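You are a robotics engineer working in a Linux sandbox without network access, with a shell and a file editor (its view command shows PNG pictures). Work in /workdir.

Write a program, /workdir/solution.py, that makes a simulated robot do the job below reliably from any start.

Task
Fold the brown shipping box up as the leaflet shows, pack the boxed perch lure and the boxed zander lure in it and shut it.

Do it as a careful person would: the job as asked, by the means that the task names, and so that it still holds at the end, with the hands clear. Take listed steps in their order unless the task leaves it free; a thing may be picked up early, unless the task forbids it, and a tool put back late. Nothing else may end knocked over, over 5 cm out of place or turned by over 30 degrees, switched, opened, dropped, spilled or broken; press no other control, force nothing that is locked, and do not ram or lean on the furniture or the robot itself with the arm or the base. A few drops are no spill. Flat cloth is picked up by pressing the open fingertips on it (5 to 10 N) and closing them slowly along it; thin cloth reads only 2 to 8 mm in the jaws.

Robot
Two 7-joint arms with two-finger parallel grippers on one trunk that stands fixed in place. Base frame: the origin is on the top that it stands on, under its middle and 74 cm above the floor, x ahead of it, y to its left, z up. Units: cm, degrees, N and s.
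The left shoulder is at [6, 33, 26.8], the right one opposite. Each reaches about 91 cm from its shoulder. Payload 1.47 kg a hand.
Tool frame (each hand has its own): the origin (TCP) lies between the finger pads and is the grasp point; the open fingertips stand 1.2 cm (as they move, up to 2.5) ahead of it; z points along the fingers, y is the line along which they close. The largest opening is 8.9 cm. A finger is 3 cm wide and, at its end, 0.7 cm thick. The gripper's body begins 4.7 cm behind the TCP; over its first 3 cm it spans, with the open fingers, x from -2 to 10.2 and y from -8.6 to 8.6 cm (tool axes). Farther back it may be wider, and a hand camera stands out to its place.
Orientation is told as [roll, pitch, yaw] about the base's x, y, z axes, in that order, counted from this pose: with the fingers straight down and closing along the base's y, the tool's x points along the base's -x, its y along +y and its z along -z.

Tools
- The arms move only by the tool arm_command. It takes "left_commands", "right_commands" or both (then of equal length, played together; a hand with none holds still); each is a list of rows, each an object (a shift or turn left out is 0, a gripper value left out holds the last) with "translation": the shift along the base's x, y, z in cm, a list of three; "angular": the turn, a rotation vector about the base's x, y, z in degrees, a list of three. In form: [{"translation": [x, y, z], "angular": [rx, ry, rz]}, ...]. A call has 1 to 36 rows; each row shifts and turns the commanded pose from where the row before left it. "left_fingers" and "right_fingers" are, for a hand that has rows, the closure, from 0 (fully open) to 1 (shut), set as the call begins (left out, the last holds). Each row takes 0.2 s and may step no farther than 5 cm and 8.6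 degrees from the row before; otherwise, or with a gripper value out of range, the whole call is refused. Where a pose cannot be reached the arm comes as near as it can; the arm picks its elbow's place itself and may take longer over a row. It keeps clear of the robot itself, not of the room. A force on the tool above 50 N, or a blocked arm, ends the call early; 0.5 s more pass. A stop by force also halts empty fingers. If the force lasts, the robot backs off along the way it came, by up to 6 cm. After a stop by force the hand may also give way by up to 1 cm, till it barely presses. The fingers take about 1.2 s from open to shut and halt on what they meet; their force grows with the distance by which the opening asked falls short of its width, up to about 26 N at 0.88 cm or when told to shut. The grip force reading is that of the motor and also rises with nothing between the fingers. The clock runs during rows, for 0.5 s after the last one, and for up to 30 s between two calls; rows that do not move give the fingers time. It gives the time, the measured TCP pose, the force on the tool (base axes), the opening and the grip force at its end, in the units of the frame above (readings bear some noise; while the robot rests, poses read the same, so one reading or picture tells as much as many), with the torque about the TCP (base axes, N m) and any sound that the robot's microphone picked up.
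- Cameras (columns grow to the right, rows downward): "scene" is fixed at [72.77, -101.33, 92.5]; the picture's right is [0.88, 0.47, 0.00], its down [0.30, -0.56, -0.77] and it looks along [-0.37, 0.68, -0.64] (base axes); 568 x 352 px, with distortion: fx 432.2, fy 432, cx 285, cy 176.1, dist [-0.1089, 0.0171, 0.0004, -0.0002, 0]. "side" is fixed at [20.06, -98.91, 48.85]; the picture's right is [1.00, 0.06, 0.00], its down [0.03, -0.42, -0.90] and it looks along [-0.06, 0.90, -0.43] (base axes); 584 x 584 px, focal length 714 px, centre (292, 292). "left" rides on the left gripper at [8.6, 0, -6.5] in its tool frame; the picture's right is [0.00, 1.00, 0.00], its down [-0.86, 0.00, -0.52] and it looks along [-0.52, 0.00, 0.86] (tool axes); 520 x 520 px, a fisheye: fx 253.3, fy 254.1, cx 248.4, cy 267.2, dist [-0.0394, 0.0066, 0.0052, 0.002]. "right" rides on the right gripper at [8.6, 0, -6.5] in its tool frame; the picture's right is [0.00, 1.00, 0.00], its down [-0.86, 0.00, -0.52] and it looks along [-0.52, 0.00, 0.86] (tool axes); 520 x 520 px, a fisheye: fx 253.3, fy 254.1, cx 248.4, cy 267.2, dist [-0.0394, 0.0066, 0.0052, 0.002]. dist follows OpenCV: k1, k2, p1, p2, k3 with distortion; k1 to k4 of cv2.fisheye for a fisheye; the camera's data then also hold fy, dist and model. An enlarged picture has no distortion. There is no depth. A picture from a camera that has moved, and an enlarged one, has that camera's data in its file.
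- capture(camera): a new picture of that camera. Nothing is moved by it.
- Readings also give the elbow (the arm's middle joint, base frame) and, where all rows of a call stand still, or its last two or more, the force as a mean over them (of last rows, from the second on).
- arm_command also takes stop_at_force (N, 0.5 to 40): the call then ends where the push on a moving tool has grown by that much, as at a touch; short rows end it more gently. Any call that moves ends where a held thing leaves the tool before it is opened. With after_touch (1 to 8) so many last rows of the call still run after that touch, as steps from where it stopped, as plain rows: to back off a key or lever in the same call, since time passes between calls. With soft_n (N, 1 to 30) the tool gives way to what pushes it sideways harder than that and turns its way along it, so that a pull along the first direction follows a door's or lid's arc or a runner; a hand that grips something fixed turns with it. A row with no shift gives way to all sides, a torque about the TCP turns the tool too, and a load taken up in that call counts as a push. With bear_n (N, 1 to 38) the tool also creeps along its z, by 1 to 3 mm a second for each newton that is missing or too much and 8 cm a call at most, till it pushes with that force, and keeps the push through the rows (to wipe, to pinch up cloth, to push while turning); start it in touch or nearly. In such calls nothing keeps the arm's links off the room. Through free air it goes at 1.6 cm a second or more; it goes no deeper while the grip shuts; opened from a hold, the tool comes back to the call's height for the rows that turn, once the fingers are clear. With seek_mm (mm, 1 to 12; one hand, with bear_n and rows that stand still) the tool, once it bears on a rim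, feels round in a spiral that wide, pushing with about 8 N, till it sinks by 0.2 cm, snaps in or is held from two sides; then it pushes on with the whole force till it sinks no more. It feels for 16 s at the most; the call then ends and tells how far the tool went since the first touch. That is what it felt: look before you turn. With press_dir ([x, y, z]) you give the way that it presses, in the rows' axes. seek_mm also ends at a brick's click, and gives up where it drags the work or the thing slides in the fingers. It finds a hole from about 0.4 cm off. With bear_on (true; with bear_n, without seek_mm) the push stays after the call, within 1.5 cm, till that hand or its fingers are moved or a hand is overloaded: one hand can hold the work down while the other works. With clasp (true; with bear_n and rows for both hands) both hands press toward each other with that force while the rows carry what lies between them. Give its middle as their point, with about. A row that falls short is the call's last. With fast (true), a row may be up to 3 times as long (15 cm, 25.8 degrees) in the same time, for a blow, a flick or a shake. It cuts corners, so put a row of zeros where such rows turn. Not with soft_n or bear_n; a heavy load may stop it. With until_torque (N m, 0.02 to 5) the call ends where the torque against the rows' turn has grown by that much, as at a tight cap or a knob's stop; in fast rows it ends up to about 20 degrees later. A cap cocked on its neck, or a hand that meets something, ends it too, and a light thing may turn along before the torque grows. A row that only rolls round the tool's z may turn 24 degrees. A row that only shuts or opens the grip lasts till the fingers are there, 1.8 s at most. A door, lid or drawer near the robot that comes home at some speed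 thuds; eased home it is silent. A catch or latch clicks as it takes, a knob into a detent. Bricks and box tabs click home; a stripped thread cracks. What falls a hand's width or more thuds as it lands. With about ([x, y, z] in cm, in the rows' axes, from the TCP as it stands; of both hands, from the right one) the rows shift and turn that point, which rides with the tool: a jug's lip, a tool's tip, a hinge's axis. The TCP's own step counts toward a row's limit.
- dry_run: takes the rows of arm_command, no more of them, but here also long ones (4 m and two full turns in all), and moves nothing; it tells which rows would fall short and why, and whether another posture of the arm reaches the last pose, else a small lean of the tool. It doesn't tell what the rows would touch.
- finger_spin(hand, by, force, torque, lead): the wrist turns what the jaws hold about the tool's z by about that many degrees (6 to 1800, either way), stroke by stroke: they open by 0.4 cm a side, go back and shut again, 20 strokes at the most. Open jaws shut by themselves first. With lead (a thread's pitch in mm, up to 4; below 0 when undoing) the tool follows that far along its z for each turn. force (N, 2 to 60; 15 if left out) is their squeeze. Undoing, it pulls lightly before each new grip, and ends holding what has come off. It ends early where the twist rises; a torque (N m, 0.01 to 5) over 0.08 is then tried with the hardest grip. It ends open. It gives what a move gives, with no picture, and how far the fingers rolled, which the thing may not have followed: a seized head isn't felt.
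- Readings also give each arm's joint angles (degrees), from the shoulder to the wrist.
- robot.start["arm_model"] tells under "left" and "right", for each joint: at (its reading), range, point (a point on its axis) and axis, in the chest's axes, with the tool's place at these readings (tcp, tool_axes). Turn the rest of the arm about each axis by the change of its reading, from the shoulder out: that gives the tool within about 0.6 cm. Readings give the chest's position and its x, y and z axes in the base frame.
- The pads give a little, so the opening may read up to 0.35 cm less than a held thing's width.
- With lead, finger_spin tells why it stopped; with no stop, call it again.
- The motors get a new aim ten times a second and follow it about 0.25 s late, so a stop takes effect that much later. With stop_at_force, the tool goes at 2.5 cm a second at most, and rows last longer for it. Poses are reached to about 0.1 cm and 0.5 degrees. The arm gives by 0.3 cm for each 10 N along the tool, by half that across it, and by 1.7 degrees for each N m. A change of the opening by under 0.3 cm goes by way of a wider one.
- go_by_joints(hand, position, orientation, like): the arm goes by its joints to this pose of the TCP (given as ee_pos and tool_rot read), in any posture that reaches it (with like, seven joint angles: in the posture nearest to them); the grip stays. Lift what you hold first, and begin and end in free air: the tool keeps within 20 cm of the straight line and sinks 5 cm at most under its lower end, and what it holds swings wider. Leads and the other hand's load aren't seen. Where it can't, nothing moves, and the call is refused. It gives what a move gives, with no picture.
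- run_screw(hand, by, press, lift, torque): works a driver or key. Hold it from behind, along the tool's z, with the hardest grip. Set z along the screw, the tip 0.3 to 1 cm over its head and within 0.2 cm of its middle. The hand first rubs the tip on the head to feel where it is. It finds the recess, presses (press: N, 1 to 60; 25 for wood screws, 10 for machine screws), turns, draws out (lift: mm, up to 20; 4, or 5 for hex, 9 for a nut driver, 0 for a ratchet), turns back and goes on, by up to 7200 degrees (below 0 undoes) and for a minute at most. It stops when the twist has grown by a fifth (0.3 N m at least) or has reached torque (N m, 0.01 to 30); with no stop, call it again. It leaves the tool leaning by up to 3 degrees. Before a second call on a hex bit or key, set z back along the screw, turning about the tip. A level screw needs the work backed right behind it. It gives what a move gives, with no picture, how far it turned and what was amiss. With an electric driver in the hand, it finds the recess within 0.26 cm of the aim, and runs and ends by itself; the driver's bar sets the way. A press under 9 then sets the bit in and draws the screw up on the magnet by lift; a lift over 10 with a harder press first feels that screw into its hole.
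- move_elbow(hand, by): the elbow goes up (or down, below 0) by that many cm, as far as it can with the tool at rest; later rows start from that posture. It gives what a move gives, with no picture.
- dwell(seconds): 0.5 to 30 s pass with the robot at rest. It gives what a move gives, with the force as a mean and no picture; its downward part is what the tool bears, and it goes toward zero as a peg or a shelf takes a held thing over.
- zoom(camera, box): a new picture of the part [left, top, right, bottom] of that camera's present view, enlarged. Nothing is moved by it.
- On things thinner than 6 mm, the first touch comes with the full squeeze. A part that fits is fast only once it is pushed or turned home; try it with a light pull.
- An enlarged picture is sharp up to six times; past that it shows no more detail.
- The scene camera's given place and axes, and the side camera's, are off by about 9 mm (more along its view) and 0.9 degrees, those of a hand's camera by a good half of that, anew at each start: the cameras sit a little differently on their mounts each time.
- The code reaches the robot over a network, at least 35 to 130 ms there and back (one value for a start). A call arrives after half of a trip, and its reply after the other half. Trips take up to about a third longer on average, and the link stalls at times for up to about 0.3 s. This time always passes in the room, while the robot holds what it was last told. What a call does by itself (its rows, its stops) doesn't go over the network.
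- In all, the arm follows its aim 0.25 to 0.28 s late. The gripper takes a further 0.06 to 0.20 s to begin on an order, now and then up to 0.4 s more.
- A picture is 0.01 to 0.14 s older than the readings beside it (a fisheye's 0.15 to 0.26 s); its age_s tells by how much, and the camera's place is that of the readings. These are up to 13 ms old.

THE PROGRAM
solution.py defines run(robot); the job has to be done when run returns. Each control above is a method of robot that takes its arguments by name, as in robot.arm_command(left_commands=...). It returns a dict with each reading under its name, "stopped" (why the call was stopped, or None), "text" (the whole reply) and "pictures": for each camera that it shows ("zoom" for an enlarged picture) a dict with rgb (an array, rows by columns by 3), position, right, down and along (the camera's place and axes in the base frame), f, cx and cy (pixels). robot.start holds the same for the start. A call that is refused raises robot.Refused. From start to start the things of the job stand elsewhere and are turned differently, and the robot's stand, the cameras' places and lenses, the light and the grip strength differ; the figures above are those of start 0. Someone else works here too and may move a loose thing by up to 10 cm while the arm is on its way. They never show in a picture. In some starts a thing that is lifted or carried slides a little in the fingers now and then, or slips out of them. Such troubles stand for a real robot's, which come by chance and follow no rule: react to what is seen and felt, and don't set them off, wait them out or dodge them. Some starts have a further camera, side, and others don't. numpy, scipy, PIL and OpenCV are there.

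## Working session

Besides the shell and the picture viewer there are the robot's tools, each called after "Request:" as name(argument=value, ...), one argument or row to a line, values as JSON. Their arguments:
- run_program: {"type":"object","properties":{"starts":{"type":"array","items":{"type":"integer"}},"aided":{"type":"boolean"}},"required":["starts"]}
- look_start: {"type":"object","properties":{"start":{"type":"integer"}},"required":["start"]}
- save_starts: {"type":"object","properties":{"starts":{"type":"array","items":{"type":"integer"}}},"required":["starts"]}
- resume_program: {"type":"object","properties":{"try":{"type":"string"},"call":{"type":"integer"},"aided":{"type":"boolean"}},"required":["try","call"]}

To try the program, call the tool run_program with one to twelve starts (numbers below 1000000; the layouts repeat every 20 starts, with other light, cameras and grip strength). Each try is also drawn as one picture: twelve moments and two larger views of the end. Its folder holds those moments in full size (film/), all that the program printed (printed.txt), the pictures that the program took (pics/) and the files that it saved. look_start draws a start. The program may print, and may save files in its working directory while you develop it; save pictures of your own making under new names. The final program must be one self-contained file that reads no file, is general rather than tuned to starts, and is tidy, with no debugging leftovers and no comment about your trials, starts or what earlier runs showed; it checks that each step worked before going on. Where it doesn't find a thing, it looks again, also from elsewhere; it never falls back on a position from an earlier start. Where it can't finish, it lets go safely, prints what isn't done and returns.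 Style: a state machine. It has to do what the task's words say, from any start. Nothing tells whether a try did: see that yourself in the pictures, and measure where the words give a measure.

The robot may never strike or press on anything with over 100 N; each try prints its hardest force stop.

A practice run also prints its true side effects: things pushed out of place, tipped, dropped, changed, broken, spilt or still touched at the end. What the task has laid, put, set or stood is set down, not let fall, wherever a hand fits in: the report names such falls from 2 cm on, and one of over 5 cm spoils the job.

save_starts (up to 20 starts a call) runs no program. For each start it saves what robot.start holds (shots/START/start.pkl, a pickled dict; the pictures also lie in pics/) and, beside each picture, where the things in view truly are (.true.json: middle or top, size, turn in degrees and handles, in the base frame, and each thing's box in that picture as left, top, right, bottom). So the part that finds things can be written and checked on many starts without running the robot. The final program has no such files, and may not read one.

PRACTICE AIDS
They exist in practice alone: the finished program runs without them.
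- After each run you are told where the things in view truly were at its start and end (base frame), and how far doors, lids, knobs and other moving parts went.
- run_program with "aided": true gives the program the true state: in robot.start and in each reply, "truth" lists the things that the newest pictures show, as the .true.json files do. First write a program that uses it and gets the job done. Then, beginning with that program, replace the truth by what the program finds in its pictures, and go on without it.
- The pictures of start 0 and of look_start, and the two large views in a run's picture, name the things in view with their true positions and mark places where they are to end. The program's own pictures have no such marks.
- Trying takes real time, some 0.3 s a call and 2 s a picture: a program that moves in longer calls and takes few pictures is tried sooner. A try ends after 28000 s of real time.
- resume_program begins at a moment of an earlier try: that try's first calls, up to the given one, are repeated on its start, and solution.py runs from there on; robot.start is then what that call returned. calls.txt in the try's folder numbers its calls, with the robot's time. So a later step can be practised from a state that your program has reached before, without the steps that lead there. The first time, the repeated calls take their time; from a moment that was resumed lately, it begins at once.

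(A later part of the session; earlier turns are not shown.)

```bash
cd /workdir; cat tmp/d1.txt tmp/d2.txt tmp/d3.txt | cut -c1-520; grep -h DEV runs/054*/log.txt | cut -c1-200 | head -20; grep -B4 -h "passed its limit at" runs/054_start0/log.txt | cut -c1-200
```

```text
15 cpu 182s robot 795s calls 282 pics 91 rs:l ls:r lfei:r SLIDE:r(42,3,-35) rfei:r lbei:l rbei:l fw:r SLIDE:l(27,-9,-65) rw:r lw:l f:l bw:l pick:l pl:l pick:l zl:l SLIDE:l(36,-12,-5) l:l <<The box is folded, packed and shut.>> 
     {}
16 cpu 68s robot 234s calls 86 pics 30 DRAG:l(12,-3,-21) DRAG:l!(9,9,-21) DRAG:l!(6,12,-21) rs:r! SLIDE:l!(18,3,99) ls:r <<Cannot go on: there is no place for the box where the arms can do the next step.>> <<Not done: fold the right front ear in; fold the right back ear in; fold the left front ear in; fold the left back ear in; fold the front wall; crease the right wing; crease the left wing; crease the flap; raise the back wall; pack the perch lure; pack the zander lure; shut the lid.>> 
     {}
1 cpu 119s robot 871s calls 307 pics 99 DRAG:l(36,-15,80) ls:r rs:l rbei:l SLIDE:r(36,-15,100) rfei:l lfei:r SLIDE:r(42,-24,-10) lbei:l fw:r f:l rw:r SLIDE:r(39,-3,160) lw:r bw:r pick:l! pl:l pick:l! zl:l SLIDE:l(42,-6,170) l:r <<The box is folded, packed and shut.>> 
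     {}
2 cpu 147s robot 838s calls 295 pics 95 ls:r SLIDE:l(39,-6,53) rs:l lfei:r SLIDE:l(33,-15,-67) lbei:l rbei:r SLIDE:l(36,-18,13) rfei:r fw:r rw:r f:l SLIDE:r(33,6,173) lw:r bw:r pick:l! pl:l pick:l! zl:l l:r <<The box is folded, packed and shut.>> 
     {}
3 cpu 130s robot 881s calls 311 pics 99 ls:r SLIDE:l(30,-9,-70) rs:r lbei:l rbei:r SLIDE:r(33,-9,100) rfei:l lfei:r SLIDE:r(33,-18,20) fw:r rw:r SLIDE:l(27,-12,-150) f:r lw:l SLIDE:l(27,-9,-180) bw:r pick:l pl:l pick:l! zl:l l:r <<The box is folded, packed and shut.>> 
     {'joint': (-0.8, 'fold the front wall', True)}
4 cpu 160s robot 888s calls 318 pics 103 rs:l SLIDE:l(36,-12,169) ls:r lbei:r lfei:l SLIDE:l(36,-12,109) rfei:l SLIDE:l(33,-12,-71) rbei:r SLIDE:r(36,-27,9) fw:r f:l lw:l rw:r SLIDE:r(30,-9,-71) bw:l pick:l! pl:l pick:l zl:l SLIDE:l(33,-21,-1) l:l <<The box is folded, packed and shut.>> 
     {'joint': (-0.5, 'fold the front wall', True)}
6 cpu 133s robot 837s calls 292 pics 95 rs:l SLIDE:l(33,-9,113) ls:r rfei:l lfei:r SLIDE:l(33,-3,-87) rbei:r lbei:l SLIDE:r(36,-21,13) fw:r rw:r f:l SLIDE:r(39,0,163) lw:r bw:r pick:l pl:l pick:l! zl:l l:r <<The box is folded, packed and shut.>> 
     {}
7 cpu 120s robot 844s calls 296 pics 95 rs:l SLIDE:l(36,-12,104) ls:r rfei:l lfei:r SLIDE:l(33,-12,-66) rbei:r lbei:l SLIDE:r(36,-21,14) fw:r rw:r f:l SLIDE:r(39,0,164) lw:r bw:r pick:l! pl:l pick:l! zl:l l:r <<The box is folded, packed and shut.>> 
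     {}
8 cpu 165s robot 918s calls 333 pics 107 DRAG:l(27,0,176) ls:l SLIDE:l(33,-9,106) rs:l rfei:l SLIDE:l(30,-6,-74) lbei:l SLIDE:r(30,-3,-74) rbei:r SLIDE:l(27,0,156) lfei:r fw:l SLIDE:r(30,15,-174) f:r lw:r rw:l SLIDE:r(33,-6,6) bw:l pick:l! pl:l pick:l! zl:l l:l <<The box is folded, packed and shut.>> 
     {}
9 cpu 137s robot 831s calls 296 pics 95 ls:r SLIDE:r(39,-12,116) rs:l rfei:l lfei:r SLIDE:l(45,-15,-164) rbei:r lbei:r fw:l SLIDE:l(24,-15,-104) lw:l rw:r f:r SLIDE:l(30,-12,176) bw:r pick:l pl:l pick:l! zl:l l:r <<The box is folded, packed and shut.>> 
     {}
10 cpu 217s robot 1051s calls 386 pics 123 DRAG:l!(21,12,92) ls:r SLIDE:l(24,12,72) rs:l SLIDE:r(24,-6,92) rfei:l SLIDE:r(24,0,102) lfei:r SLIDE:r!(21,-9,-68) lbei:l rbei:r! SLIDE:l(24,-15,2) fw:r!! SLIDE:l(21,-12,-18) rw:r SLIDE:r(21,12,-158) lw:l SLIDE:r(21,9,-158) f:r bw:r SLIDE:r(21,3,-168) pick:l! pl:l pick:l! zl:l SLIDE:r(24,0,-178) l:r! <<The box is folded, packed and shut.>> 
     {}
11 cpu 179s robot 859s calls 302 pics 99 ls:r SLIDE:l(42,-3,119) rs:l rfei:l lfei:r SLIDE:r(42,-9,-1) rbei:l SLIDE:r(42,-9,-11) lbei:l fw:r f:l rw:r SLIDE:l(39,6,169) lw:r SLIDE:l(36,3,169) bw:r pick:l! pl:l pick:l! zl:l l:r <<The box is folded, packed and shut.>> 
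     {}
   SHORT right [-65.5   7.   77.9 141.1  11.4  40.4 105.3] [180. 180. 180. 180. 180. 180. 180.] [ 0.3 -0.6  2.7] [ 0. -0. -0.] 2 4
12 cpu 181s robot 985s calls 344 pics 110 DRAG:l(36,-15,58) rs:l SLIDE:l(45,-12,-162) ls:l rbei:r lbei:r SLIDE:r(42,-12,178) lfei:l SLIDE:l(42,-15,168) rfei:l fw:l <<Setback: the right hand cannot go there.>> <<Not done yet: fold the front wall.>> fw:l f:r lw:r SLIDE:r(39,-18,28) rw:l SLIDE:r(42,-3,158) bw:r pick:l pl:l pick:l zl:l l:r <<The box is folded, packed and shut.>> 
     {}
13 cpu 228s robot 966s calls 375 pics 131 DRAG:l(18,-6,14) DRAG:l(24,6,14) rs:l SLIDE:l!(33,15,84) ls:r lbei:r SLIDE:l(30,15,164) lfei:l SLIDE:l!(39,9,114) rfei:l SLIDE:l!(21,9,24) SLIDE:l(27,3,-6) SLIDE:l!(24,12,-46) rbei:r SLIDE:l(30,24,-106) SLIDE:l!(24,24,-146) SLIDE:l!(27,3,154) fw:l SLIDE:l!(15,18,-116) rw:r lw:l SLIDE:l!(24,6,-66) f:l SLIDE:l(27,0,-56) bw:l <<Setback: no hand can be brought to look there.>> <<Setback: no hand can be brought to look there.>> <<Setback: no hand can be brought to look there.>> 
     {}
14 cpu 208s robot 1005s calls 371 pics 123 DRAG:l!(27,3,146) ls:r SLIDE:l(27,-9,116) rs:l rfei:l SLIDE:l(27,0,156) lfei:r SLIDE:l(27,-15,-154) lbei:r SLIDE:r(24,9,-114) rbei:r SLIDE:r(24,3,146) fw:l SLIDE:r(27,15,-174) lw:r SLIDE:r(24,-3,-24) f:l rw:r SLIDE:l(27,9,-4) bw:l SLIDE:l(27,6,-4) pick:l! pl:l SLIDE:l(30,9,-14) pick:l! zl:l l:l <<The box is folded, packed and shut.>> 
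     {}
   SHORT left [-51.6  -9.6 104.  145.6  41.3  36.2  68. ] [180. 180. 180. 180. 180. 180. 180.] [0.4 0.5 2.7] [-0. -0. -0.] 1 4
   SHORT left [ 38.9  53.7  26.2  59.3 -34.9 112.3 -18. ] [ 43.4  60.4  24.1  47.9 -36.6 118.7 -20.4] [ 0.2 -0.9 -0.2] [ 3.1  0.5 -0. ] 21 22
   SHORT left [ 53.9  50.8  -2.   60.8 -17.9 106.7 -27.2] [ 55.   58.1  -2.7  49.5 -18.7 113.6 -28.5] [ 0.2 -0.9 -0.2] [ 3.1  0.5 -0. ] 21 22
   SHORT left [-59.8  -7.1 113.8 145.4  49.   19.7  20.2] [180. 180. 180. 180. 180. 180. 180.] [-0.1  0.8  2.3] [0. 0. 0.] 1 5
17 cpu 208s robot 1084s calls 398 pics 140 DRAG:r(30,-3,140) ls:r <<Setback: the left hand cannot go there.>> <<Not done yet: raise the left side.>> ls:r SLIDE:r(39,3,130) rs:l rfei:l lfei:l SLIDE:r(39,-12,0) rbei:l SLIDE:l(39,6,180) lbei:r fw:l f:r lw:r SLIDE:r(39,-15,10) rw:l SLIDE:r(36,-9,10) bw:l <<Setback: the left hand cannot go there.>> <<Not done yet: raise the back wall.>> bw:l <<Setback: the left hand cannot go there.>> <<Not done yet: raise the back wall.>> SLIDE:r(33,-3,10) bw:l pick:l pl:l <<Setback: t
     {'mutual': (-6.4, '-', False)}
18 cpu 194s robot 1064s calls 398 pics 131 DRAG:l!(15,9,173) DRAG:l!(24,0,173) ls:l SLIDE:l(24,-6,93) rs:l rfei:l SLIDE:r(24,0,103) lfei:r SLIDE:r!(21,-9,-67) lbei:l rbei:r! SLIDE:l(24,-15,3) fw:r!! rw:l SLIDE:r(18,15,-117) SLIDE:r(18,18,-157) lw:l f:r! SLIDE:l!(18,15,-107) SLIDE:r(24,6,-7) bw:l SLIDE:l(24,3,-7) pick:l! pl:l SLIDE:l(24,0,-7) pick:l! zl:l SLIDE:l(24,9,-7) l:l <<The box is folded, packed and shut.>> 
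     {}
 25    62 arm  l* tip[-11.2 -16.   15.8] F[0.7 0.4 1.4] o0.0 DEV319 q[  -9  -19   62  134   20   57 -139] mutual25.7  
 81   191 arm bear_n=22  r* tip[-5.3 -0.2  0.5] F[-0.3  6.4 20.8] o0.0 DEV6 q[-32   4  61 155  18  23  82] mutual15.1  
104   227 arm bear_n=22  r* tip[-5.1 -0.2  0.5] F[ 0.4  7.3 21.2] o0.0 DEV8 q[-32   4  62 155  17  22  83] mutual15.0  
116   260 arm  r* tip[-7.1  0.1 11.8] F[ 0.1 -0.3  0.3] o0.0 DEV14 q[-27 -27  50 149  38  56  66] mutual10.5  
128   279 arm bear_n=22  r* tip[-5.2 -0.1  0.5] F[-1.2  7.2 21.9] o0.0 DEV8 q[-34   4  63 155  14  23  85] mutual21.3  
134   300 arm  l* tip[13.3 -0.   4.1] F[-0.   0.5  0.3] o0.0 DEV11 q[-36 -30  91 145  46  44 130] mutual7.5 r tip[-5.2 -0.3  0.5] F[-0.1  4.8 21.7] o0.0  
138   307 arm  r* tip[-7.3 -0.1 11.9] F[0.6 0.6 0.1] o0.0 DEV11 q[-28 -28  50 149  38  56  64] mutual10.6  
214   482 arm  l* tip[-13.5   0.2   4. ] F[ 0.8  0.  -0.4] o0.0 DEV13 q[-32 -30  93 144  46  44 135] mutual5.7 r tip[5.3 0.4 0.5] F[ 1.1 -3.3 21.2] o0.0  
258   578 arm  l* tip[-6.9  0.2 12. ] F[1.2 0.5 0. ] o0.0 DEV7 q[-13 -33  72 144  46  46 146] mutual17.5  
 56   132 arm  l tip[ 5.3 -0.4  0.5] F[ 4.5  3.5 24. ] o0.0 r* tip[-13.8   0.1  12.1] F[ 0.3  0.2 -0.1] o0.0 DEV7 q[-31 -18  76 135  22  51 115] mutual6.3  
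115   293 arm  l tip[-5.   0.2  0.5] F[-5.3  0.4 21.7] o0.0 r* tip[13.4 -0.1  3.9] F[ 0.5 -0.3  0.7] o0.0 DEV7 q[-96 -49 116 106  52  60  33] mutual3.5  
119   301 arm  l* tip[-7.1 -0.3 11.9] F[-0.7 -0.2 -0.2] o0.0 DEV8 q[-26 -34  68 146  45  46 154] mutual8.7  
164   416 arm  r* tip[  3.  -13.4  11.9] F[ 0.8  0.8 -0.1] o0.0 DEV9 q[-25 -34  60 152  52  45 122] mutual5.9  
309   762 arm  r* tip[ 2.5 17.2 11.7] F[ 0.4 -0.2 -0.8] o0.0 DEV9 q[-44 -19  80 140  31  33 -12] mutual8.7  
456  1032 arm stop_at_force=6  l* tip[ 0.  -0.   0.9] F[ 0.1 -0.   1. ] o6.8 DEV28 q[-93 -28  69 166  49  35  38] mutual20.6  
 22    62 arm  r* tip[-16.   -2.6  16.1] F[ 0.2 -0.1 -0.7] o0.0 DEV12 q[  -1  -18   46  137   15   56 -104] mutual29.4  
 89   230 arm  r* tip[-2.5  2.9 11.6] F[-0.9 -0.4 -0.8] o0.0 DEV9 q[-32 -19  79 140  32  33 -17] mutual7.9  
174   458 arm  l* tip[ -2.8 -13.1  12. ] F[ 0.4 -0.3  0.3] o0.0 DEV7 q[-20 -34  60 151  52  45 122] mutual8.3  
213   565 arm  r* tip[ 7.  -0.  12.1] F[ 0.  -0.6  0.2] o0.0 DEV17 q[  27  -22   28  154    3   40 -129] mutual13.1  
 34    87 arm  l* tip[ 7.2  0.1 12.1] F[ 0.1 -0.2 -0.9] o0.0 DEV6 q[-15 -33  73 143  46  46 152] mutual13.2  
 83   192 look11 [ 33.2  -9.  110. ] lbe=-12 lfe=-12 ls=84
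 83   192 track box moved [ 0.  -0.1  0.1] error [-0.2 -0.2  0.5] quality 0.60 109 
 84   197 arm stop_at_force=6  l* tip[17.6 -0.1  0.6] F[ 0.1  0.1 -0.4] o0.0 r tip[-5.3 -0.3  0.5] F[ 0.5  5.9 22.4] o0.0  
 85   199 arm stop_at_force=2  l* tip[17.6 -0.1  0. ] F[ 0.  -0.9  0.3] o0.0 r tip[-5.3 -0.3  0.5] F[-1.6  5.9 22.2] o0.0  (touch)
 86   201 arm  l* tip[16.9 -0.2 -0. ] F[-0.2  0.7  0.1] o0.0 r tip[-5.3 -0.4  0.5] F[0.  0.6 2.8] o0.0  stops so far: 1, the hardest at 50 N stopped in row 7 (left hand): the force on the tool passed 
 86   201 Setback: stopped in row 7 (left hand): the force on the tool passed its limit at 50 N (the readings are from after the stop); the commanded pose is now the measured one.
--
187   426 look25 [ 29.9 -12.2 -70. ] lbe=-12 lfe=89 ls=84 rbe=-30 rfe=87 rs=90
187   426 track box moved [ 0.2 -0.   0.4] error [ 0.1 -0.  -0. ] quality 0.46 279 
188   428 arm  l* tip[-16.5  10.2   9.2] F[-1.  -0.7 -0.1] o0.0 r* tip[ 7.3  0.2 12.1] F[ 0.6 -0.   0.7] o0.0  
189   433 arm stop_at_force=6  r* tip[5.3 0.1 1.1] F[ 0.5 -0.7 -0.3] o0.0  
190   434 arm bear_n=22  r* tip[5.4 0.4 0.5] F[ 1.3 -0.5  1.4] o0.0  stops so far: 2, the hardest at 50 N stopped in row 4 (right hand): the force on the tool passed its limit at 50 N (the readings ar
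190   434 Setback: stopped in row 4 (right hand): the force on the tool passed its limit at 50 N (the readings are from after the stop); the commanded pose is now the measured one.
```

```bash
cd /workdir; f(){ awk -v a=$2 -v b=$3 '$1>=a && $1<=b' runs/054_start$1/log.txt | cut -c1-170; echo; }; f 15 220 243;  f 15 376 503
```

```text
220   537 arm stop_at_force=2  l tip[-0.4  4.7  0.3] F[-9.5 -0.9 32.7] o0.0 r* tip[  0.2 -21.6   0. ] F[-0.7 -0.2  0.9] o0.0  (touch)
221   539 arm  l tip[-0.4  4.7  0.3] F[-9.2 -0.8 33. ] o0.0 r* tip[  0.3 -20.5   0. ] F[-0.7 -0.9  0.3] o0.0  
222   541 arm  l tip[-0.4  4.7  0.3] F[-8.8 -2.  32.7] o0.0 r* tip[  0.4 -20.2  -0. ] F[ 0.7 -1.8  3.1] o0.0  
223   542 arm  l tip[-0.4  4.7  0.3] F[-9.  -1.  32.4] o0.0 r* tip[  0.4 -19.9   0. ] F[ 0.4 -0.2 -0.2] o0.0  
224   543 arm  l tip[-0.4  4.7  0.3] F[-8.6 -1.1 32.9] o0.0 r* tip[  0.3 -19.7   0. ] F[0.5 0.1 0. ] o0.0  
225   545 arm  l tip[-0.4  4.7  0.3] F[-7.5 -1.5 31.5] o0.0 r* tip[  0.4 -19.3   0.1] F[ 0.3  0.4 -0.1] o0.0  
226   553 arm  l tip[-0.3  4.7  0.3] F[-7.3 -1.7 32.4] o0.0 r* tip[  0.5 -14.4   8.9] F[-0.  -0.5 -0.2] o0.0  
227   556 arm  l tip[-0.3  4.7  0.3] F[-7.1 -2.  31.4] o0.0 r* tip[ 0.8 -8.  10.1] F[-0.1 -0.3  0.8] o0.0  
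228   564 arm  l tip[-0.3  4.7  0.3] F[-8.2 -2.7 33.9] o0.0 r* tip[ 1.1 -0.6  4.4] F[ 0.2 -0.3  0. ] o0.0  
229   567 arm  l tip[-0.3  4.8  0.3] F[-7.2 -1.7 34. ] o0.0 r* tip[ 1.1 -1.4  2.1] F[-0.  -0.6 -0.3] o0.0  
230   568 arm  l tip[-0.3  4.7  0.3] F[-7.6 -1.7 33.3] o0.0 r* tip[ 1.  -1.8  0.9] F[ 0.1 -0.9 -0.7] o0.0  
231   575 arm  l tip[-0.2  4.6  0.3] F[-6.7 -3.  32.7] o0.0 r* tip[ 0.9 -4.5  1.6] F[ 2.4 10.9  0.4] o0.0  
232   576 arm  l tip[-0.2  4.6  0.3] F[-5.4 -3.2 32.6] o0.0 r* tip[ 0.9 -4.5  1.6] F[ 2.  11.4 -2.5] o0.0  
233   581 arm  l tip[-0.2  4.6  0.3] F[-6.  -3.3 32.9] o0.0 r* tip[ 1.  -2.8  1.6] F[-1.1 -0.4 -0.2] o0.0  
234   583 arm  l tip[-0.2  4.6  0.3] F[-4.5 -3.9 33.1] o0.0 r* tip[ 1.  -1.9  7.7] F[ 0.9 -0.6  0.6] o0.0  
235   584 arm  l tip[-0.2  4.6  0.3] F[-5.  -3.  32.3] o0.0 r* tip[ 0.9 -5.8  7.2] F[-0.4  0.5  0.4] o0.0  
236   588 arm  l tip[-0.2  4.6  0.3] F[-4.6 -4.  33.2] o0.0 r* tip[ 1.  -5.7  6.4] F[-3.  -3.9 15.2] o0.0 click, click 
237   589 arm  l tip[-0.2  4.6  0.3] F[-5.8 -3.7 33.1] o0.0 r* tip[ 1.  -6.   7.6] F[ 0.6  1.1 -0.2] o0.0  
238   590 arm  l tip[-0.2  4.6  0.3] F[-6.4 -3.6 32.8] o0.0 r* tip[  0.8 -10.   12.2] F[ 0.7 -0.6 -0.7] o0.0  
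239   591 arm bear_n=5  l* tip[-0.5  4.7  0.4] F[2.5 0.6 5. ] o0.0  
240   593 arm  l* tip[-1.2  8.4 11.5] F[ 0.2 -0.4 -0.3] o0.0  
241   594 dwe   
243   594 look28 [ 42.5   2.5 -37. ] fw=90 iw=96 lbe=85 lfe=90 ls=89 rbe=87 rfe=90 rs=89 wt=83
243   594 measure fw 88/90 iw 102/96
243   594 track box moved [ 0.1 -0.   0.2] error [0.3 0.1 0.3] quality 0.53 265 
243   594 PLAY slide_box   left .. at [ 42.8   2.6 323.3] score 5.9 cpu 214

376   923 dwe   
378   923 look44 [39.7 -2.5 14. ] bw=41 flap=80 fw=90 iw=97 lbe=85 lfe=90 ls=89 lw=91 lid=-4 rbe=88 rfe=90 rs=89 rw=91 wt=83
378   923 measure bw 37/41
378   923 track box moved [0.  0.  0.3] error [0.  0.1 0.6] quality 0.91 207 
379   930 go_  l* tip[ 0.2 52.5 19. ] F[-0.7  0.9  0. ] o2.6 q[-86 -58  38 154  32  80 138] dq2  
380   932 go_  r* tip[-10.1 -24.9  26. ] F[-0.  -0.4 -0.6] o0.0 q[-43 -47  36 138  26  83  44] dq0  
381   935 arm  l* tip[ 0.2 52.5 20.2] F[-1.2  0.3  0.5] o8.8 r* tip[-10.1 -24.9  27.2] F[ 0.5 -0.3  0. ] o8.9  
382   936 dwe   
384   936 look45 [39.7 -2.5 14. ] bw=41 flap=80 fw=90 iw=97 lbe=85 lfe=90 ls=89 lw=91 lid=-4 rbe=88 rfe=90 rs=89 rw=91 wt=83
384   936 PLAY pick_case pack the perch lure [] left .. at [ 35.5  51.5 107.6] score 8.5 cpu 293
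385   939 arm  l* tip[-0.2  9.7 18.6] F[-0.2  0.2 -0.2] o6.8  
386   941 go_  l* tip[0.  0.  9.9] F[ 0.5 -0.3 -0.1] o6.8 q[-68 -18  36 150  14  46  64] dq2  
388   942 dwe   
390   942 look46 [39.7 -2.5 14. ] bw=41 flap=80 fw=90 iw=97 lbe=85 lfe=90 ls=89 lw=91 lid=-4 rbe=88 rfe=90 rs=89 rw=91 wt=83
390   942 track perch moved [ 0.   0.1 -0.1] error [-0.1  0.1  0.6] quality 0.74 48 
391   943 arm  l* tip[ 0.1 -0.  10. ] F[-0.5 -0.4  0.1] o6.8  
392   948 arm stop_at_force=6  l* tip[ 0.2 -0.   0.9] F[-0.1 -0.2 -0.2] o6.8  
393   950 arm  l* tip[ 0.2 -0.   0.6] F[0.4 0.5 0.5] o4.8  
394   951 arm  l* tip[ 0.1 -0.   5.6] F[-0.4  0.8 -0.1] o4.8  
394   951 PLAY put_case pack the perch lure [0] left .. at [ 39.7  -2.4 374.6] score 8.5 cpu 294
395   954 go_  l* tip[19.1 47.3 12.6] F[0.2 0.3 0.5] o4.8 q[-65 -11  45 142  10  36  62] dq2  
396   957 go_  l* tip[ 0.1 -2.1  9.7] F[ 0.   0.4 -0.3] o4.8 q[-77 -28 119 116  31  54  41] dq2  
398   958 dwe   
400   958 look47 [39.7 -2.5 14. ] bw=41 flap=80 fw=90 iw=97 lbe=85 lfe=90 ls=89 lw=91 lid=-4 rbe=88 rfe=90 rs=89 rw=91 wt=83
400   958 track box moved [-0.2 -0.1 -0.7] error [-0.2  0.  -0.1] quality 0.82 176 
401   960 arm  l* tip[-0.3 -2.3  9.6] F[ 0.4  0.6 -0.7] o4.8  
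402   962 arm  l* tip[-0.4 -2.1  8.9] F[-0.2  0.3 -0.9] o4.8  
403   965 arm stop_at_force=6  l* tip[-0.3 -2.   2.7] F[ 0.8 -0.   0.2] o4.8  
404   968 arm stop_at_force=2  l* tip[-0.3 -2.   1.7] F[-0.8 -0.5  0.4] o4.8  (touch)
405   970 arm  l* tip[-0.3 -1.8  1.8] F[0.6 0.5 0.6] o5.6  
406   972 arm  l* tip[-0.3 -0.8  4.5] F[ 0.4 -0.8 -0.3] o5.6  
407   973 arm  l* tip[-0.2 -2.3 14.8] F[-0.7  0.1  0.7] o5.6  
408   974 dwe   
410   974 look48 [39.7 -2.5 14. ] bw=41 flap=80 fw=90 iw=97 lbe=85 lfe=90 ls=89 lw=91 lid=-4 rbe=88 rfe=90 rs=89 rw=91 wt=83
411   977 go_  l* tip[ 8.9  4.1 17. ] F[ 0.5 -0.4 -0.5] o5.6 q[-72 -28 102 114  25  60  54] dq2  
412   979 go_  l* tip[-0.3 52.6 19.3] F[ 0.3 -0.5  0.5] o5.6 q[-86 -58  38 154  32  80 138] dq2  
413   981 arm  l* tip[-0.3 52.6 20.2] F[-0.1 -0.1 -0.4] o8.9  
414   982 dwe   
416   982 look49 [39.7 -2.5 14. ] bw=41 flap=80 fw=90 iw=97 lbe=85 lfe=90 ls=89 lw=91 lid=-4 rbe=88 rfe=90 rs=89 rw=91 wt=83
416   982 PLAY pick_case pack the zander lure [] left .. at [ 27.4  48.9 107.6] score 6.4 cpu 298
417   986 arm  l* tip[-0.1  1.2 18.6] F[ 0.7 -0.2  0. ] o6.8  
418   989 go_  l* tip[-0.  0. 10.] F[ 0.1 -0.3 -0.5] o6.8 q[-98 -64  60 160  54  75  28] dq4  
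420   990 dwe   
422   990 look50 [39.7 -2.5 14. ] bw=41 flap=80 fw=90 iw=97 lbe=85 lfe=90 ls=89 lw=91 lid=-4 rbe=88 rfe=90 rs=89 rw=91 wt=83
422   990 track zander moved [ 11.4 -56.9 -93.1] error [ 11.3 -56.9  87.5] quality 0.54 45 BIG
422   990 CHEATED
422   990 Setback: the zander has moved.
423   992 dwe   
424   993 arm  l* tip[-0.   0.1 14.2] F[ 1.  -0.1  0.9] o6.8  
425   994 dwe   
427   994 look51 [39.7 -2.5 14. ] bw=41 flap=80 fw=90 iw=97 lbe=85 lfe=90 ls=89 lw=91 lid=-4 rbe=88 rfe=90 rs=89 rw=91 wt=83
427   994 track box moved [0.2 0.  0.7] error [0.1 0.1 0.6] quality 0.91 111 
428   999 go_  l* tip[-1.7 -1.5 18.6] F[ 0.6 -0.2 -0.2] o6.8 q[ -82  -53   40  151   32   76 -116] dq5  
429  1001 arm  l* tip[-1.7 -1.5 19.3] F[0.5 0.7 0.4] o8.9  
430  1002 dwe   
432  1002 look52 [39.7 -2.5 14. ] bw=41 flap=80 fw=90 iw=97 lbe=85 lfe=90 ls=89 lw=91 lid=-4 rbe=88 rfe=90 rs=89 rw=91 wt=83
432  1002 PLAY pick_case pack the zander lure [] left .. at [ 27.4  48.9 107.7] score 6.3 cpu 300
433  1005 arm  l* tip[-1.7 -1.4 18.6] F[-0.  -0.1 -0.2] o6.8  
434  1009 go_  l* tip[-0.  0. 10.] F[ 0.  -0.9 -0.5] o6.8 q[-98 -64  61 160  54  75  28] dq3  
436  1010 dwe   
438  1010 look53 [39.7 -2.5 14. ] bw=41 flap=80 fw=90 iw=97 lbe=85 lfe=90 ls=89 lw=91 lid=-4 rbe=88 rfe=90 rs=89 rw=91 wt=83
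438  1010 track zander moved [ 11.3 -56.9 -93.4] error [ 11.3 -56.9  87.3] quality 0.55 45 BIG
438  1010 CHEATED
438  1010 Setback: the zander has moved.
439  1012 dwe   
440  1013 arm  l* tip[-0.1  0.  14.1] F[-0.6 -0.8  0.1] o6.8  
441  1014 dwe   
443  1014 look54 [39.7 -2.5 14. ] bw=41 flap=80 fw=90 iw=97 lbe=85 lfe=90 ls=89 lw=91 lid=-4 rbe=88 rfe=90 rs=89 rw=91 wt=83
443  1014 track box moved [0. 0. 0.] error [0.1 0.1 0.6] quality 0.90 111 
444  1017 go_  l* tip[ 1.2 -2.5 18.6] F[-0.6  0.1  0. ] o6.8 q[-92 -51  45 148  34  76 -22] dq4  
445  1019 arm  l* tip[ 1.2 -2.5 19.3] F[ 0.3 -0.2  0.6] o8.9  
446  1020 dwe   
448  1020 look55 [39.7 -2.5 14. ] bw=41 flap=80 fw=90 iw=97 lbe=85 lfe=90 ls=89 lw=91 lid=-4 rbe=88 rfe=90 rs=89 rw=91 wt=83
448  1020 PLAY pick_case pack the zander lure [] left .. at [ 27.4  48.9 107.7] score 6.7 cpu 302
449  1023 arm  l* tip[ 1.3 -2.5 18.6] F[ 0.3 -0.5  0.3] o6.8  
450  1025 go_  l* tip[-0.  0. 10.] F[-0.5 -0.4  0.3] o6.8 q[-98 -64  60 160  54  75  27] dq4  
452  1026 dwe   
454  1026 look56 [39.7 -2.5 14. ] bw=41 flap=80 fw=90 iw=97 lbe=85 lfe=90 ls=89 lw=91 lid=-4 rbe=88 rfe=90 rs=89 rw=91 wt=83
454  1026 LOST the zander was not found
454  1026 track zander moved [0. 0. 0.] error [-0.  -0.   0.7] quality 0.40 48 
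455  1028 arm  l* tip[-0.  0. 10.] F[-0.2  1.1 -0.5] o6.8  
456  1032 arm stop_at_force=6  l* tip[ 0.  -0.   0.9] F[ 0.1 -0.   1. ] o6.8 DEV28 q[-93 -28  69 166  49  35  38] mutual20.6  
457  1034 arm  l* tip[ 0.  -0.   0.5] F[ 0.1 -0.3  0.5] o4.8  
458  1036 arm  l* tip[-0.1  0.1  5.6] F[0.  0.  0.4] o4.8  
458  1036 PLAY put_case pack the zander lure [0] left .. at [ 39.8  -2.4 374.6] score 8.6 cpu 303
459  1039 go_  l* tip[18.7 11.8 17.5] F[ 0.7 -0.3 -0.6] o4.8 q[-74 -33  89 124  46  48  33] dq1  
460  1041 go_  l* tip[0.1 2.8 9.6] F[-0.2 -1.1 -0.5] o4.8 q[-62 -35 100 124  42  58  29] dq1  
462  1042 dwe   
464  1042 look57 [39.7 -2.5 14. ] bw=41 flap=80 fw=90 iw=97 lbe=85 lfe=90 ls=89 lw=91 lid=-4 rbe=88 rfe=90 rs=89 rw=91 wt=83
464  1042 track box moved [-0.1 -0.1 -0.3] error [-0.  -0.   0.3] quality 0.72 195 
465  1044 arm  l* tip[-0.3  2.5  9.6] F[ 0.9  1.3 -0.6] o4.8  
466  1046 arm  l* tip[-0.2  2.8  8.7] F[ 0.3  0.  -0.9] o4.8  
467  1049 arm stop_at_force=6  l* tip[-0.2  2.8  2.5] F[-1.  -0.5 -1. ] o4.8  
468  1052 arm stop_at_force=2  l* tip[-0.2  3.2  1.6] F[-0.8  0.   0.1] o4.8  (touch)
469  1054 arm  l* tip[-0.1  3.3  1.7] F[ 0.4  0.5 -0.3] o5.6  
470  1056 arm  l* tip[-0.1  4.1  4.6] F[ 0.2 -0.8  1.2] o5.6  
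471  1058 arm  l* tip[-0.1 -2.4 14.6] F[ 0.2  0.4 -0.5] o5.6  
472  1059 dwe   
474  1059 look58 [39.7 -2.5 14. ] bw=41 flap=80 fw=90 iw=97 lbe=85 lfe=90 ls=89 lw=91 lid=-4 rbe=88 rfe=90 rs=89 rw=91 wt=83
474  1059 PLAY shut_lid shut the lid [1] left .. at [ 39.7  -2.5 374.3] score 7.9 cpu 305
475  1062 arm  l* tip[ 0.  -2.4 14.3] F[ 0.4 -0.5  0. ] o0.0 r* tip[-10.1 -24.7  25.9] F[0.  0.2 0.6] o3.0  
476  1065 go_  l* tip[-0.4 28.3 19.2] F[-0.5 -0.2 -0.7] o0.0 q[-42 -28  20 151  46  88  70] dq2  
477  1067 go_  r* tip[-0.1 -9.9 11.6] F[-0.5  0.   0. ] o3.0 q[-82 -33  90 128  57  78  56] dq1  
479  1068 dwe   
481  1068 look59 [39.7 -2.5 14. ] bw=41 flap=80 fw=90 iw=97 lbe=85 lfe=90 ls=89 lw=91 lid=-4 rbe=88 rfe=90 rs=89 rw=91 wt=83
481  1068 track box moved [-0.   0.   0.2] error [-0.1  0.   0.5] quality 0.40 149 
482  1069 arm  l* tip[-0.5 28.3 19.3] F[0.4 0.1 0.3] o0.0 r* tip[-0.1 -9.9 11.6] F[ 0.1 -0.7 -0.3] o3.0  
483  1073 arm stop_at_force=6  r* tip[-0.1 -9.3  4.3] F[-0.3 -0.7  0.4] o3.0  
484  1074 arm  r* tip[-0.1 -8.2  4.5] F[ 0.9 -0.2 -0.5] o3.0  
485  1077 arm  l* tip[-0.5 22.2  8.1] F[0.3 0.2 0.8] o0.0  
486  1082 arm  l* tip[-0.2  8.   9.6] F[0.3 1.2 0.2] o0.0  
487  1088 arm  l* tip[0.  5.  8.6] F[-0.3  2.4  3.3] o0.0 r tip[-0.2 -8.3  4.5] F[-1.6 -2.2  0.2] o3.0  
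488  1091 arm  l tip[0.  5.  8.6] F[1.2 3.1 4.3] o0.0 r* tip[-0.1 -8.3  9.4] F[ 0.  -1.  -0.1] o3.0  
489  1097 arm  l* tip[0.1 4.5 7.7] F[-0.1  0.8  6.1] o0.0 r* tip[-0.  -6.9  7.4] F[-0.  -0.5 -0.9] o3.0  
490  1100 arm  l tip[0.1 4.5 7.6] F[0.6 0.2 4.1] o0.0 r* tip[-0.1 -5.9 12.6] F[ 0.4 -0.9  0.3] o3.0  
491  1103 arm  r* tip[-0.  -5.9  9.1] F[0.  0.5 1.1] o3.0  
492  1106 arm  l* tip[-0.1  8.6 17.5] F[ 0.1 -0.   0.2] o0.0  
493  1109 arm  r* tip[ 0.1 -5.8  6.7] F[ 0.7 -1.3  6.5] o3.0  
494  1114 dwe  r* tip[ 0.1 -5.8  6.7] F[1.4 0.9 6.4] o3.0  
495  1116 arm  r* tip[-0.1 -5.8  7.5] F[0.  0.2 0. ] o3.0  
496  1118 arm  r* tip[-0.  -7.4 16.2] F[-0.4  0.2 -0.9] o3.0  
497  1119 dwe   
499  1119 look60 [39.7 -2.7 15. ] bw=88 flap=89 fw=90 iw=97 lbe=90 lfe=90 ls=89 lw=91 lid=91 rbe=90 rfe=90 rs=89 rw=91 wt=83
499  1119 measure lid 93/91 bw 87/88
499  1119 track box moved [-0. -0. -0.] error [ 0.1 -0.  -0.1] quality 0.56 176 
500  1126 dwe   
501  1127 dwe   
503  1127 look61 [39.7 -2.7 15. ] bw=88 flap=89 fw=90 iw=97 lbe=90 lfe=90 ls=89 lw=91 lid=91 rbe=90 rfe=90 rs=89 rw=91 wt=83
```

```bash
cd /workdir; cat dev/sim.py
```

```text
import numpy as np, mujoco, math, cv2
from scipy.spatial.transform import Rotation as Rot
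from scipy.spatial import ConvexHull
R0=np.diag([-1.,1.,-1.])
def rect(a,b,c,d): return [(a,c),(b,c),(b,d),(a,d)]
def mir(P,su=1,sv=1): return [(su*u,sv*v) for u,v in P]
EAR=[(9.7,6.3),(15.4,6.3),(15.4,10.8),(14.55,12.3),(9.7,12.3)]
WING=[(8.97,13.35),(10.2,13.6),(11.5,14.6),(12.8,16.2),(13.7,17.8),(14.25,19.5),(14.25,22.2),(8.97,24.3)]
PAN={'base':(None,None,None,0,rect(-9.4,9.4,-6.65,6.65))}
for n,s in(('right',1),('left',-1)):
    PAN[n+' side']=('base',(s*9.4,0),(0,-s),12.6,mir(rect(9.4,15.5,-6.3,6.3),s))
    for m,t in(('back',1),('front',-1)): PAN[f'{n} {m} ear']=(n+' side',(s*12,t*6.3),(t,0),5.7,mir(EAR,s,t))
PAN['front wall']=('base',(0,-6.65),(-1,0),19,rect(-9.5,9.5,-12.75,-6.65))
PAN['wall top']=('front wall',(0,-12.75),(-1,0),18.2,rect(-9.1,9.1,-13.45,-12.75))
PAN['inner wall']=('wall top',(0,-13.45),(-1,0),18.2,rect(-9,9,-19.35,-13.45))
PAN['back wall']=('base',(0,6.65),(1,0),19,rect(-9.5,9.5,6.65,12.75))
PAN['lid']=('back wall',(0,12.75),(1,0),18,rect(-8.97,8.97,12.75,25))
PAN['lid flap']=('lid',(0,25),(1,0),16.6,[(-8.3,25),(8.3,25),(7.3,30.2),(-7.3,30.2)])
for n,s in(('right',1),('left',-1)): PAN[n+' lid wing']=('lid',(s*8.97,19),(0,-s),11,mir(WING,s))
def tip_ahead(o):
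    a=math.acos((o/2-0.9)/5.5)-math.atan2(4.2039,3.5465)
    return 3.5465*math.sin(a)+4.2039*math.cos(a)-2.99
def f(v): return ' '.join('%.6f'%x for x in np.ravel(v))
def build(box,mu_f,mu_c,kk,lures):
    meshes=[]
    def mesh(V,extra=''):
        V=np.array(V,float)
        if len(V)==8 and all(len(set(V[:,i]))==2 for i in range(3)): return f'<geom type="box" pos="{f(V.mean(0)/100)}" size="{f(np.ptp(V,axis=0)/200)}" {extra}/>'
        meshes.append(f'<mesh name="m{len(meshes)}" vertex="{f(np.array(V)/100)}"/>'); return f'<geom type="mesh" mesh="m{len(meshes)-1}" {extra}/>'
    def body(n):
        par,pv,ax,L,P=PAN[n]; s=f'<body name="{n}"'
        if par is None:
            a=math.radians(box[2])/2; s+=f' pos="{box[0]/100} {box[1]/100} 0.0015" quat="{math.cos(a)} 0 0 {math.sin(a)}"><joint type="free" name="box" armature="0.002"/>'
        else:
            k=kk*L/12.6*57.3
            s+=f'><joint name="{n}" pos="{pv[0]/100} {pv[1]/100} 0" axis="{ax[0]} {ax[1]} 0" stiffness="{k}" damping="{k*0.03}" frictionloss="{k*math.radians(8)}" armature="2e-4" solreffriction="0.004 1" solimpfriction="0.999 0.9999 0.001" range="-178 178"/>'
        s+=mesh([(u,v,z) for u,v in P for z in(-.15,.15)],f'density="170" friction="{mu_c}"')
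        return s+''.join(body(c) for c in PAN if PAN[c][0]==n)+'</body>'
    def cub(x0,x1,y0,y1,z0,z1): return [(x,y,z) for x in(x0,x1) for y in(y0,y1) for z in(z0,z1)]
    def hand(h):
        G=f'priority="1" friction="{mu_f}" contype="2" conaffinity="1" density="1"'
        s=f'<body name="{h}" gravcomp="1"><inertial pos="0 0 0" mass="1" diaginertia=".004 .004 .004"/>'
        for i,k in enumerate((6000,6000,3500)): s+=f'<joint name="{h}{i}" type="slide" axis="{f(np.eye(3)[i])}" stiffness="{k}" damping="200"/>'
        s+=f'<joint name="{h}r" type="ball" stiffness="34" damping="1"/>'
        s+=mesh([(x*a,y*b,z) for a,b,z in((2.3,5.1,-4.7),(3.7,4.7,-15.3)) for x in(1,-1) for y in(1,-1)],G)
        s+=mesh(cub(-3.7,3.7,-3.7,3.7,-25,-15.3),G)+mesh(cub(-5.6,-3.3,-1.3,1.3,-12,-8.3),G)+mesh(cub(7.5,10.9,-1.3,1.3,-10,-6.6),G)
        for t in(1,-1):
            s+=f'<body name="{h}f{t}" gravcomp="1"><inertial pos="0 0 0" mass=".1" diaginertia="1e-4 1e-4 1e-4"/><joint name="{h}y{t}" type="slide" axis="0 {t} 0" stiffness="6000" damping="120" range="0 .0445" solreflimit="0.004 1" solimplimit="0.99 0.999 0.001" armature="0.5"/><joint name="{h}z{t}" type="slide" axis="0 0 1" stiffness="100000" damping="400" armature="0.5"/>'
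            s+=mesh(cub(-1.55,1.55,0,t*.68,-1.5,2.42),G)+mesh(cub(-.8,.8,t*.6,t*1.35,-2.2,1.65),G)
            s+=mesh([(x,t*y,z) for x in(-.8,.8) for y,z in((.3,-2),(1.4,-1.7),(5.1,-3.6),(5.1,-4.5),(.6,-4.5))],G)+'</body>'
        return s+'</body>'
    eq=''.join(f'<joint joint1="{h}y1" joint2="{h}y-1" solref="0.004 1"/>' for h in('left','right'))
    L=''.join(f'<body name="lure{i}" pos="{x/100} {y/100} .011" euler="0 0 {a}"><freejoint/><geom type="box" size=".0725 .024 .01" mass=".04" friction="0.5"/></body>' for i,(x,y,a) in enumerate(lures))
    B=body('base')+hand('left')+hand('right')+L
    return f'''<mujoco><option timestep="0.002" integrator="implicitfast" cone="elliptic" impratio="10"><flag multiccd="enable"/></option>
<default><geom solref="0.005 1" solimp="0.98 0.995 0.001"/></default><asset>{''.join(meshes)}</asset>
<worldbody><geom type="plane" size="2 2 .1" friction="0.45"/>{B}</worldbody><equality>{eq}</equality></mujoco>'''
class Refused(Exception): pass
class Robot:
    Refused=Refused
    def __init__(s,box=(33,5,90),mu_f=0.6,mu_c=0.45,kk=0.0012,lures=(),angles=None,seed=0,noise=1):
        s.m=m=mujoco.MjModel.from_xml_string(build(box,mu_f,mu_c,kk,lures)); s.d=d=mujoco.MjData(m); m.dof_armature[:3]=0.5; mujoco.mj_setConst(m,d); s.dv={h:m.joint(h+'0').dofadr[0] for h in('left','right')}; s.qq=np.zeros(4)
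        s.rng=np.random.default_rng(seed); s.noise=noise; s.frames=[]; s.every=0; s.next=0; s.maxf=0; s.locked=False; s.sound=None
        s.hn=[n for n in PAN if n!='base']; s.qa=np.array([m.joint(n).qposadr[0] for n in s.hn])
        s.cmd={'left':[np.array([45,30,30.]),R0],'right':[np.array([45,-30,30.]),R0]}
        s.want={h:8.9 for h in s.cmd}; s.op=dict(s.want); s.bear={}
        s.ad={h:m.joint(h+'0').qposadr[0] for h in s.cmd}
        for h in s.cmd: s.aim(h,*s.cmd[h],init=True); a=s.ad[h]; d.qpos[a:a+11]=m.qpos_spring[a:a+11]
        for n,(q,st) in (angles or {}).items():
            a=m.joint(n).qposadr[0]; d.qpos[a]=math.radians(q); m.qpos_spring[a]=math.radians(st)
        mujoco.mj_forward(m,d); s.start=s.reply(); s.start['truth']=s.truth()
    def aim(s,h,p,R,init=False):
        a=s.ad[h]; q=s.m.qpos_spring; q[a:a+3]=p/100; mujoco.mju_mat2Quat(s.qq,np.ascontiguousarray(R).ravel()); q[a+3:a+7]=s.qq
        o=s.op[h] if init else s.opening(h)
        w=max(s.op[h] if s.want[h]>0 or s.op[h]>0 else -0.88,o-0.88)
        q[a+7]=q[a+9]=w/200; q[a+8]=q[a+10]=(tip_ahead(min(max(o,0),8.9))-2.42)/100
    def opening(s,h): a=s.ad[h]; return (s.d.qpos[a+7]+s.d.qpos[a+9])*100
    def force(s,h): a=s.ad[h]; v=s.dv[h]; return (s.d.qpos[a:a+3]-s.m.qpos_spring[a:a+3])*[6000,6000,3500]+200*s.d.qvel[v:v+3]
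    def tick(s,aims):
        dt=0.01
        for h in s.cmd:
            s.op[h]+=np.clip(s.want[h]-s.op[h],-7.4*dt,7.4*dt); p,R=aims.get(h,s.cmd[h])
            if h in s.bear:
                b=s.bear[h]; b[2]+=np.clip((b[0]+s.force(h)@b[1])*0.15,-2,2)*dt; p=p+b[1]*b[2]
            s.aim(h,p,R)
        q=np.degrees(s.d.qpos[s.qa]); st=np.degrees(s.m.qpos_spring[s.qa]); t=0.6*np.sign(q)*np.maximum(abs(q)-15,0)
        go=(t-st)*np.sign(q)>0; go&=abs(q-st)>15
        s.m.qpos_spring[s.qa]=np.radians(np.where(go,st+(t-st)*dt/1.5,st))
        A=dict(zip(s.hn,q))
        if not s.locked and A['front wall']>80 and A['front wall']+A['wall top']+A['inner wall']>264:
            s.locked=True; s.sound='click'
            for n in('front wall','wall top','inner wall'):
                j=s.m.joint(n); s.m.qpos_spring[j.qposadr[0]]=math.radians(90); j.stiffness[:]*=20; s.m.dof_damping[j.dofadr[0]]*=20
        mujoco.mj_step(s.m,s.d,5)
        if s.every and s.d.time>=s.next: s.snap(); s.next=s.d.time+s.every
        s.maxf=max(s.maxf,*[np.linalg.norm(s.force(h)) for h in s.cmd])
    def free(s,h):
        if h in s.bear: b=s.bear.pop(h); s.cmd[h][0]=s.cmd[h][0]+b[1]*b[2]
    def seg(s,tgt,T,stop=None,f0=None):
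        n=max(1,round(T*100)); D={h:(tgt[h][0]-s.cmd[h][0],Rot.from_matrix(tgt[h][1]@s.cmd[h][1].T).as_rotvec()) for h in tgt}
        for i in range(1,n+1):
            a={h:(s.cmd[h][0]+D[h][0]*i/n,cv2.Rodrigues(D[h][1]*i/n)[0]@s.cmd[h][1]) for h in tgt}
            s.tick(a)
            for h in tgt:
                F=s.force(h)
                if np.linalg.norm(F)>50 or (stop and np.linalg.norm(F-f0[h])>stop):
                    for g in tgt: s.cmd[g]=list(a[g])
                    return 'force'
        for h in tgt: s.cmd[h]=list(tgt[h])
    def rest(s,T):
        for i in range(round(T*100)): s.tick({})
    def reply(s,stopped=None):
        r={'clock':s.d.time,'stopped':stopped,'text':'','pictures':{}}
        if s.sound: r['text']='heard: '+s.sound; r['heard']=s.sound; s.sound=None
        for h in s.cmd:
            a=s.ad[h]; r[h+'_ee_pos']=list(s.d.qpos[a:a+3]*100)
            r[h+'_tool_rot']=list(Rot.from_matrix(Rot.from_quat(np.roll(s.d.qpos[a+3:a+7],-1)).as_matrix()@R0).as_euler('xyz',degrees=True))
            r[h+'_force']=list(s.force(h)+s.noise*s.rng.normal(0,.4,3)); r[h+'_opening']=round(s.opening(h),2)
        return r
    def arm_command(s,left_commands=None,right_commands=None,left_fingers=None,right_fingers=None,stop_at_force=None,bear_n=None,bear_on=False,press_dir=None):
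        rows={h:c for h,c in(('left',left_commands),('right',right_commands)) if c}; st=None
        for h,v in(('left',left_fingers),('right',right_fingers)):
            if v is not None: s.want[h]=8.9*(1-v)
        for h in rows:
            s.free(h)
            if bear_n: s.bear[h]=[bear_n,np.array(press_dir,float) if press_dir is not None else s.cmd[h][1][:,2],0.]
        f0={h:s.force(h) for h in rows}
        for i in range(len(next(iter(rows.values())))):
            tgt={h:(s.cmd[h][0]+rows[h][i].get('translation',0),Rot.from_rotvec(np.radians(rows[h][i].get('angular',[0,0,0]))).as_matrix()@s.cmd[h][1]) for h in rows}
            T=0.2
            if stop_at_force: T=max(T,*[np.linalg.norm(tgt[h][0]-s.cmd[h][0])/2.5 for h in rows])
            st=s.seg(tgt,T,stop_at_force,f0)
            if st: break
        s.rest(0.5)
        while any(abs(s.want[h]-s.op[h])>.01 for h in rows): s.rest(.1)
        if not bear_on:
            for h in rows: s.free(h)
        return s.reply(st)
    def go_by_joints(s,hand,position,orientation,like=None):
        s.free(hand); st=s.seg({hand:(np.array(position,float),Rot.from_euler('xyz',orientation,degrees=True).as_matrix()@R0)},1.5); s.rest(.3); return s.reply(st)
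    def dwell(s,seconds): s.rest(seconds); return s.reply()
    def angles(s): return dict(zip(s.hn,np.degrees(s.d.qpos[s.qa])))
    def truth(s):
        b=s.d.body('base'); R=b.xmat.reshape(3,3)
        return [{'name':'brown shipping box','centre':[round(float(x),2) for x in b.xpos*100],'yaw':round(math.degrees(math.atan2(R[1,0],R[0,0])),1),'tilt':round(math.degrees(math.acos(min(1,R[2,2]))))}]+[{'name':'brown shipping box '+n,'now':q} for n,q in s.angles().items()]
    def capture(s,camera): r=s.reply(); r['truth']=s.truth(); r['pictures']={camera:None}; return r
    def snap(s,tag=''):
        m,d=s.m,s.d; G=[]
        for g in range(1,m.ngeom):
            if m.geom_type[g]==7: i=m.geom_dataid[g]; V=m.mesh_vert[m.mesh_vertadr[i]:m.mesh_vertadr[i]+m.mesh_vertnum[i]]
            else: V=np.array([(x,y,z) for x in(1,-1) for y in(1,-1) for z in(1,-1)])*m.geom_size[g]
            G.append((m.body(m.geom_bodyid[g]).name,(V@d.geom_xmat[g].reshape(3,3).T+d.geom_xpos[g])*100))
        s.frames.append((f'{d.time:.1f} {tag}',G))
    def film(s,fn,c,yaw,view='vz',rng=((-22,12),(-1,19)),sc=9,cols=4,frames=None):
        a=math.radians(yaw); B=np.array([[math.cos(a),math.sin(a),0],[-math.sin(a),math.cos(a),0],[0,0,1]]); ims=[]
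        ix=['uvz'.index(k) for k in view]; W,H=[int((r[1]-r[0])*sc) for r in rng]
        for tag,G in frames or s.frames:
            im=np.full((H,W,3),255,'u1')
            for n,V in G:
                q=((V-[c[0],c[1],0])@B.T)[:,ix]; q=np.c_[(q[:,0]-rng[0][0])*sc,(rng[1][1]-q[:,1])*sc]
                col=(200,0,0) if n[:5] in('left','leftf') else (0,140,0) if n[:6] in('right','rightf') else (0,170,255) if 'ear' in n else (170,170,170) if 'side' in n else (200,0,200) if 'wing' in n or 'lure' in n else (0,0,160)
                cv2.polylines(im,[cv2.convexHull((q*16).astype('i4'))],True,col,1,cv2.LINE_AA,4)
            cv2.putText(im,tag,(3,12),0,.4,(0,0,0)); im[:,0]=im[0]=0; ims.append(im)
        while len(ims)%cols: ims.append(np.full((H,W,3),255,'u1'))
        cv2.imwrite(fn,np.vstack([np.hstack(ims[i:i+cols]) for i in range(0,len(ims),cols)]))
```

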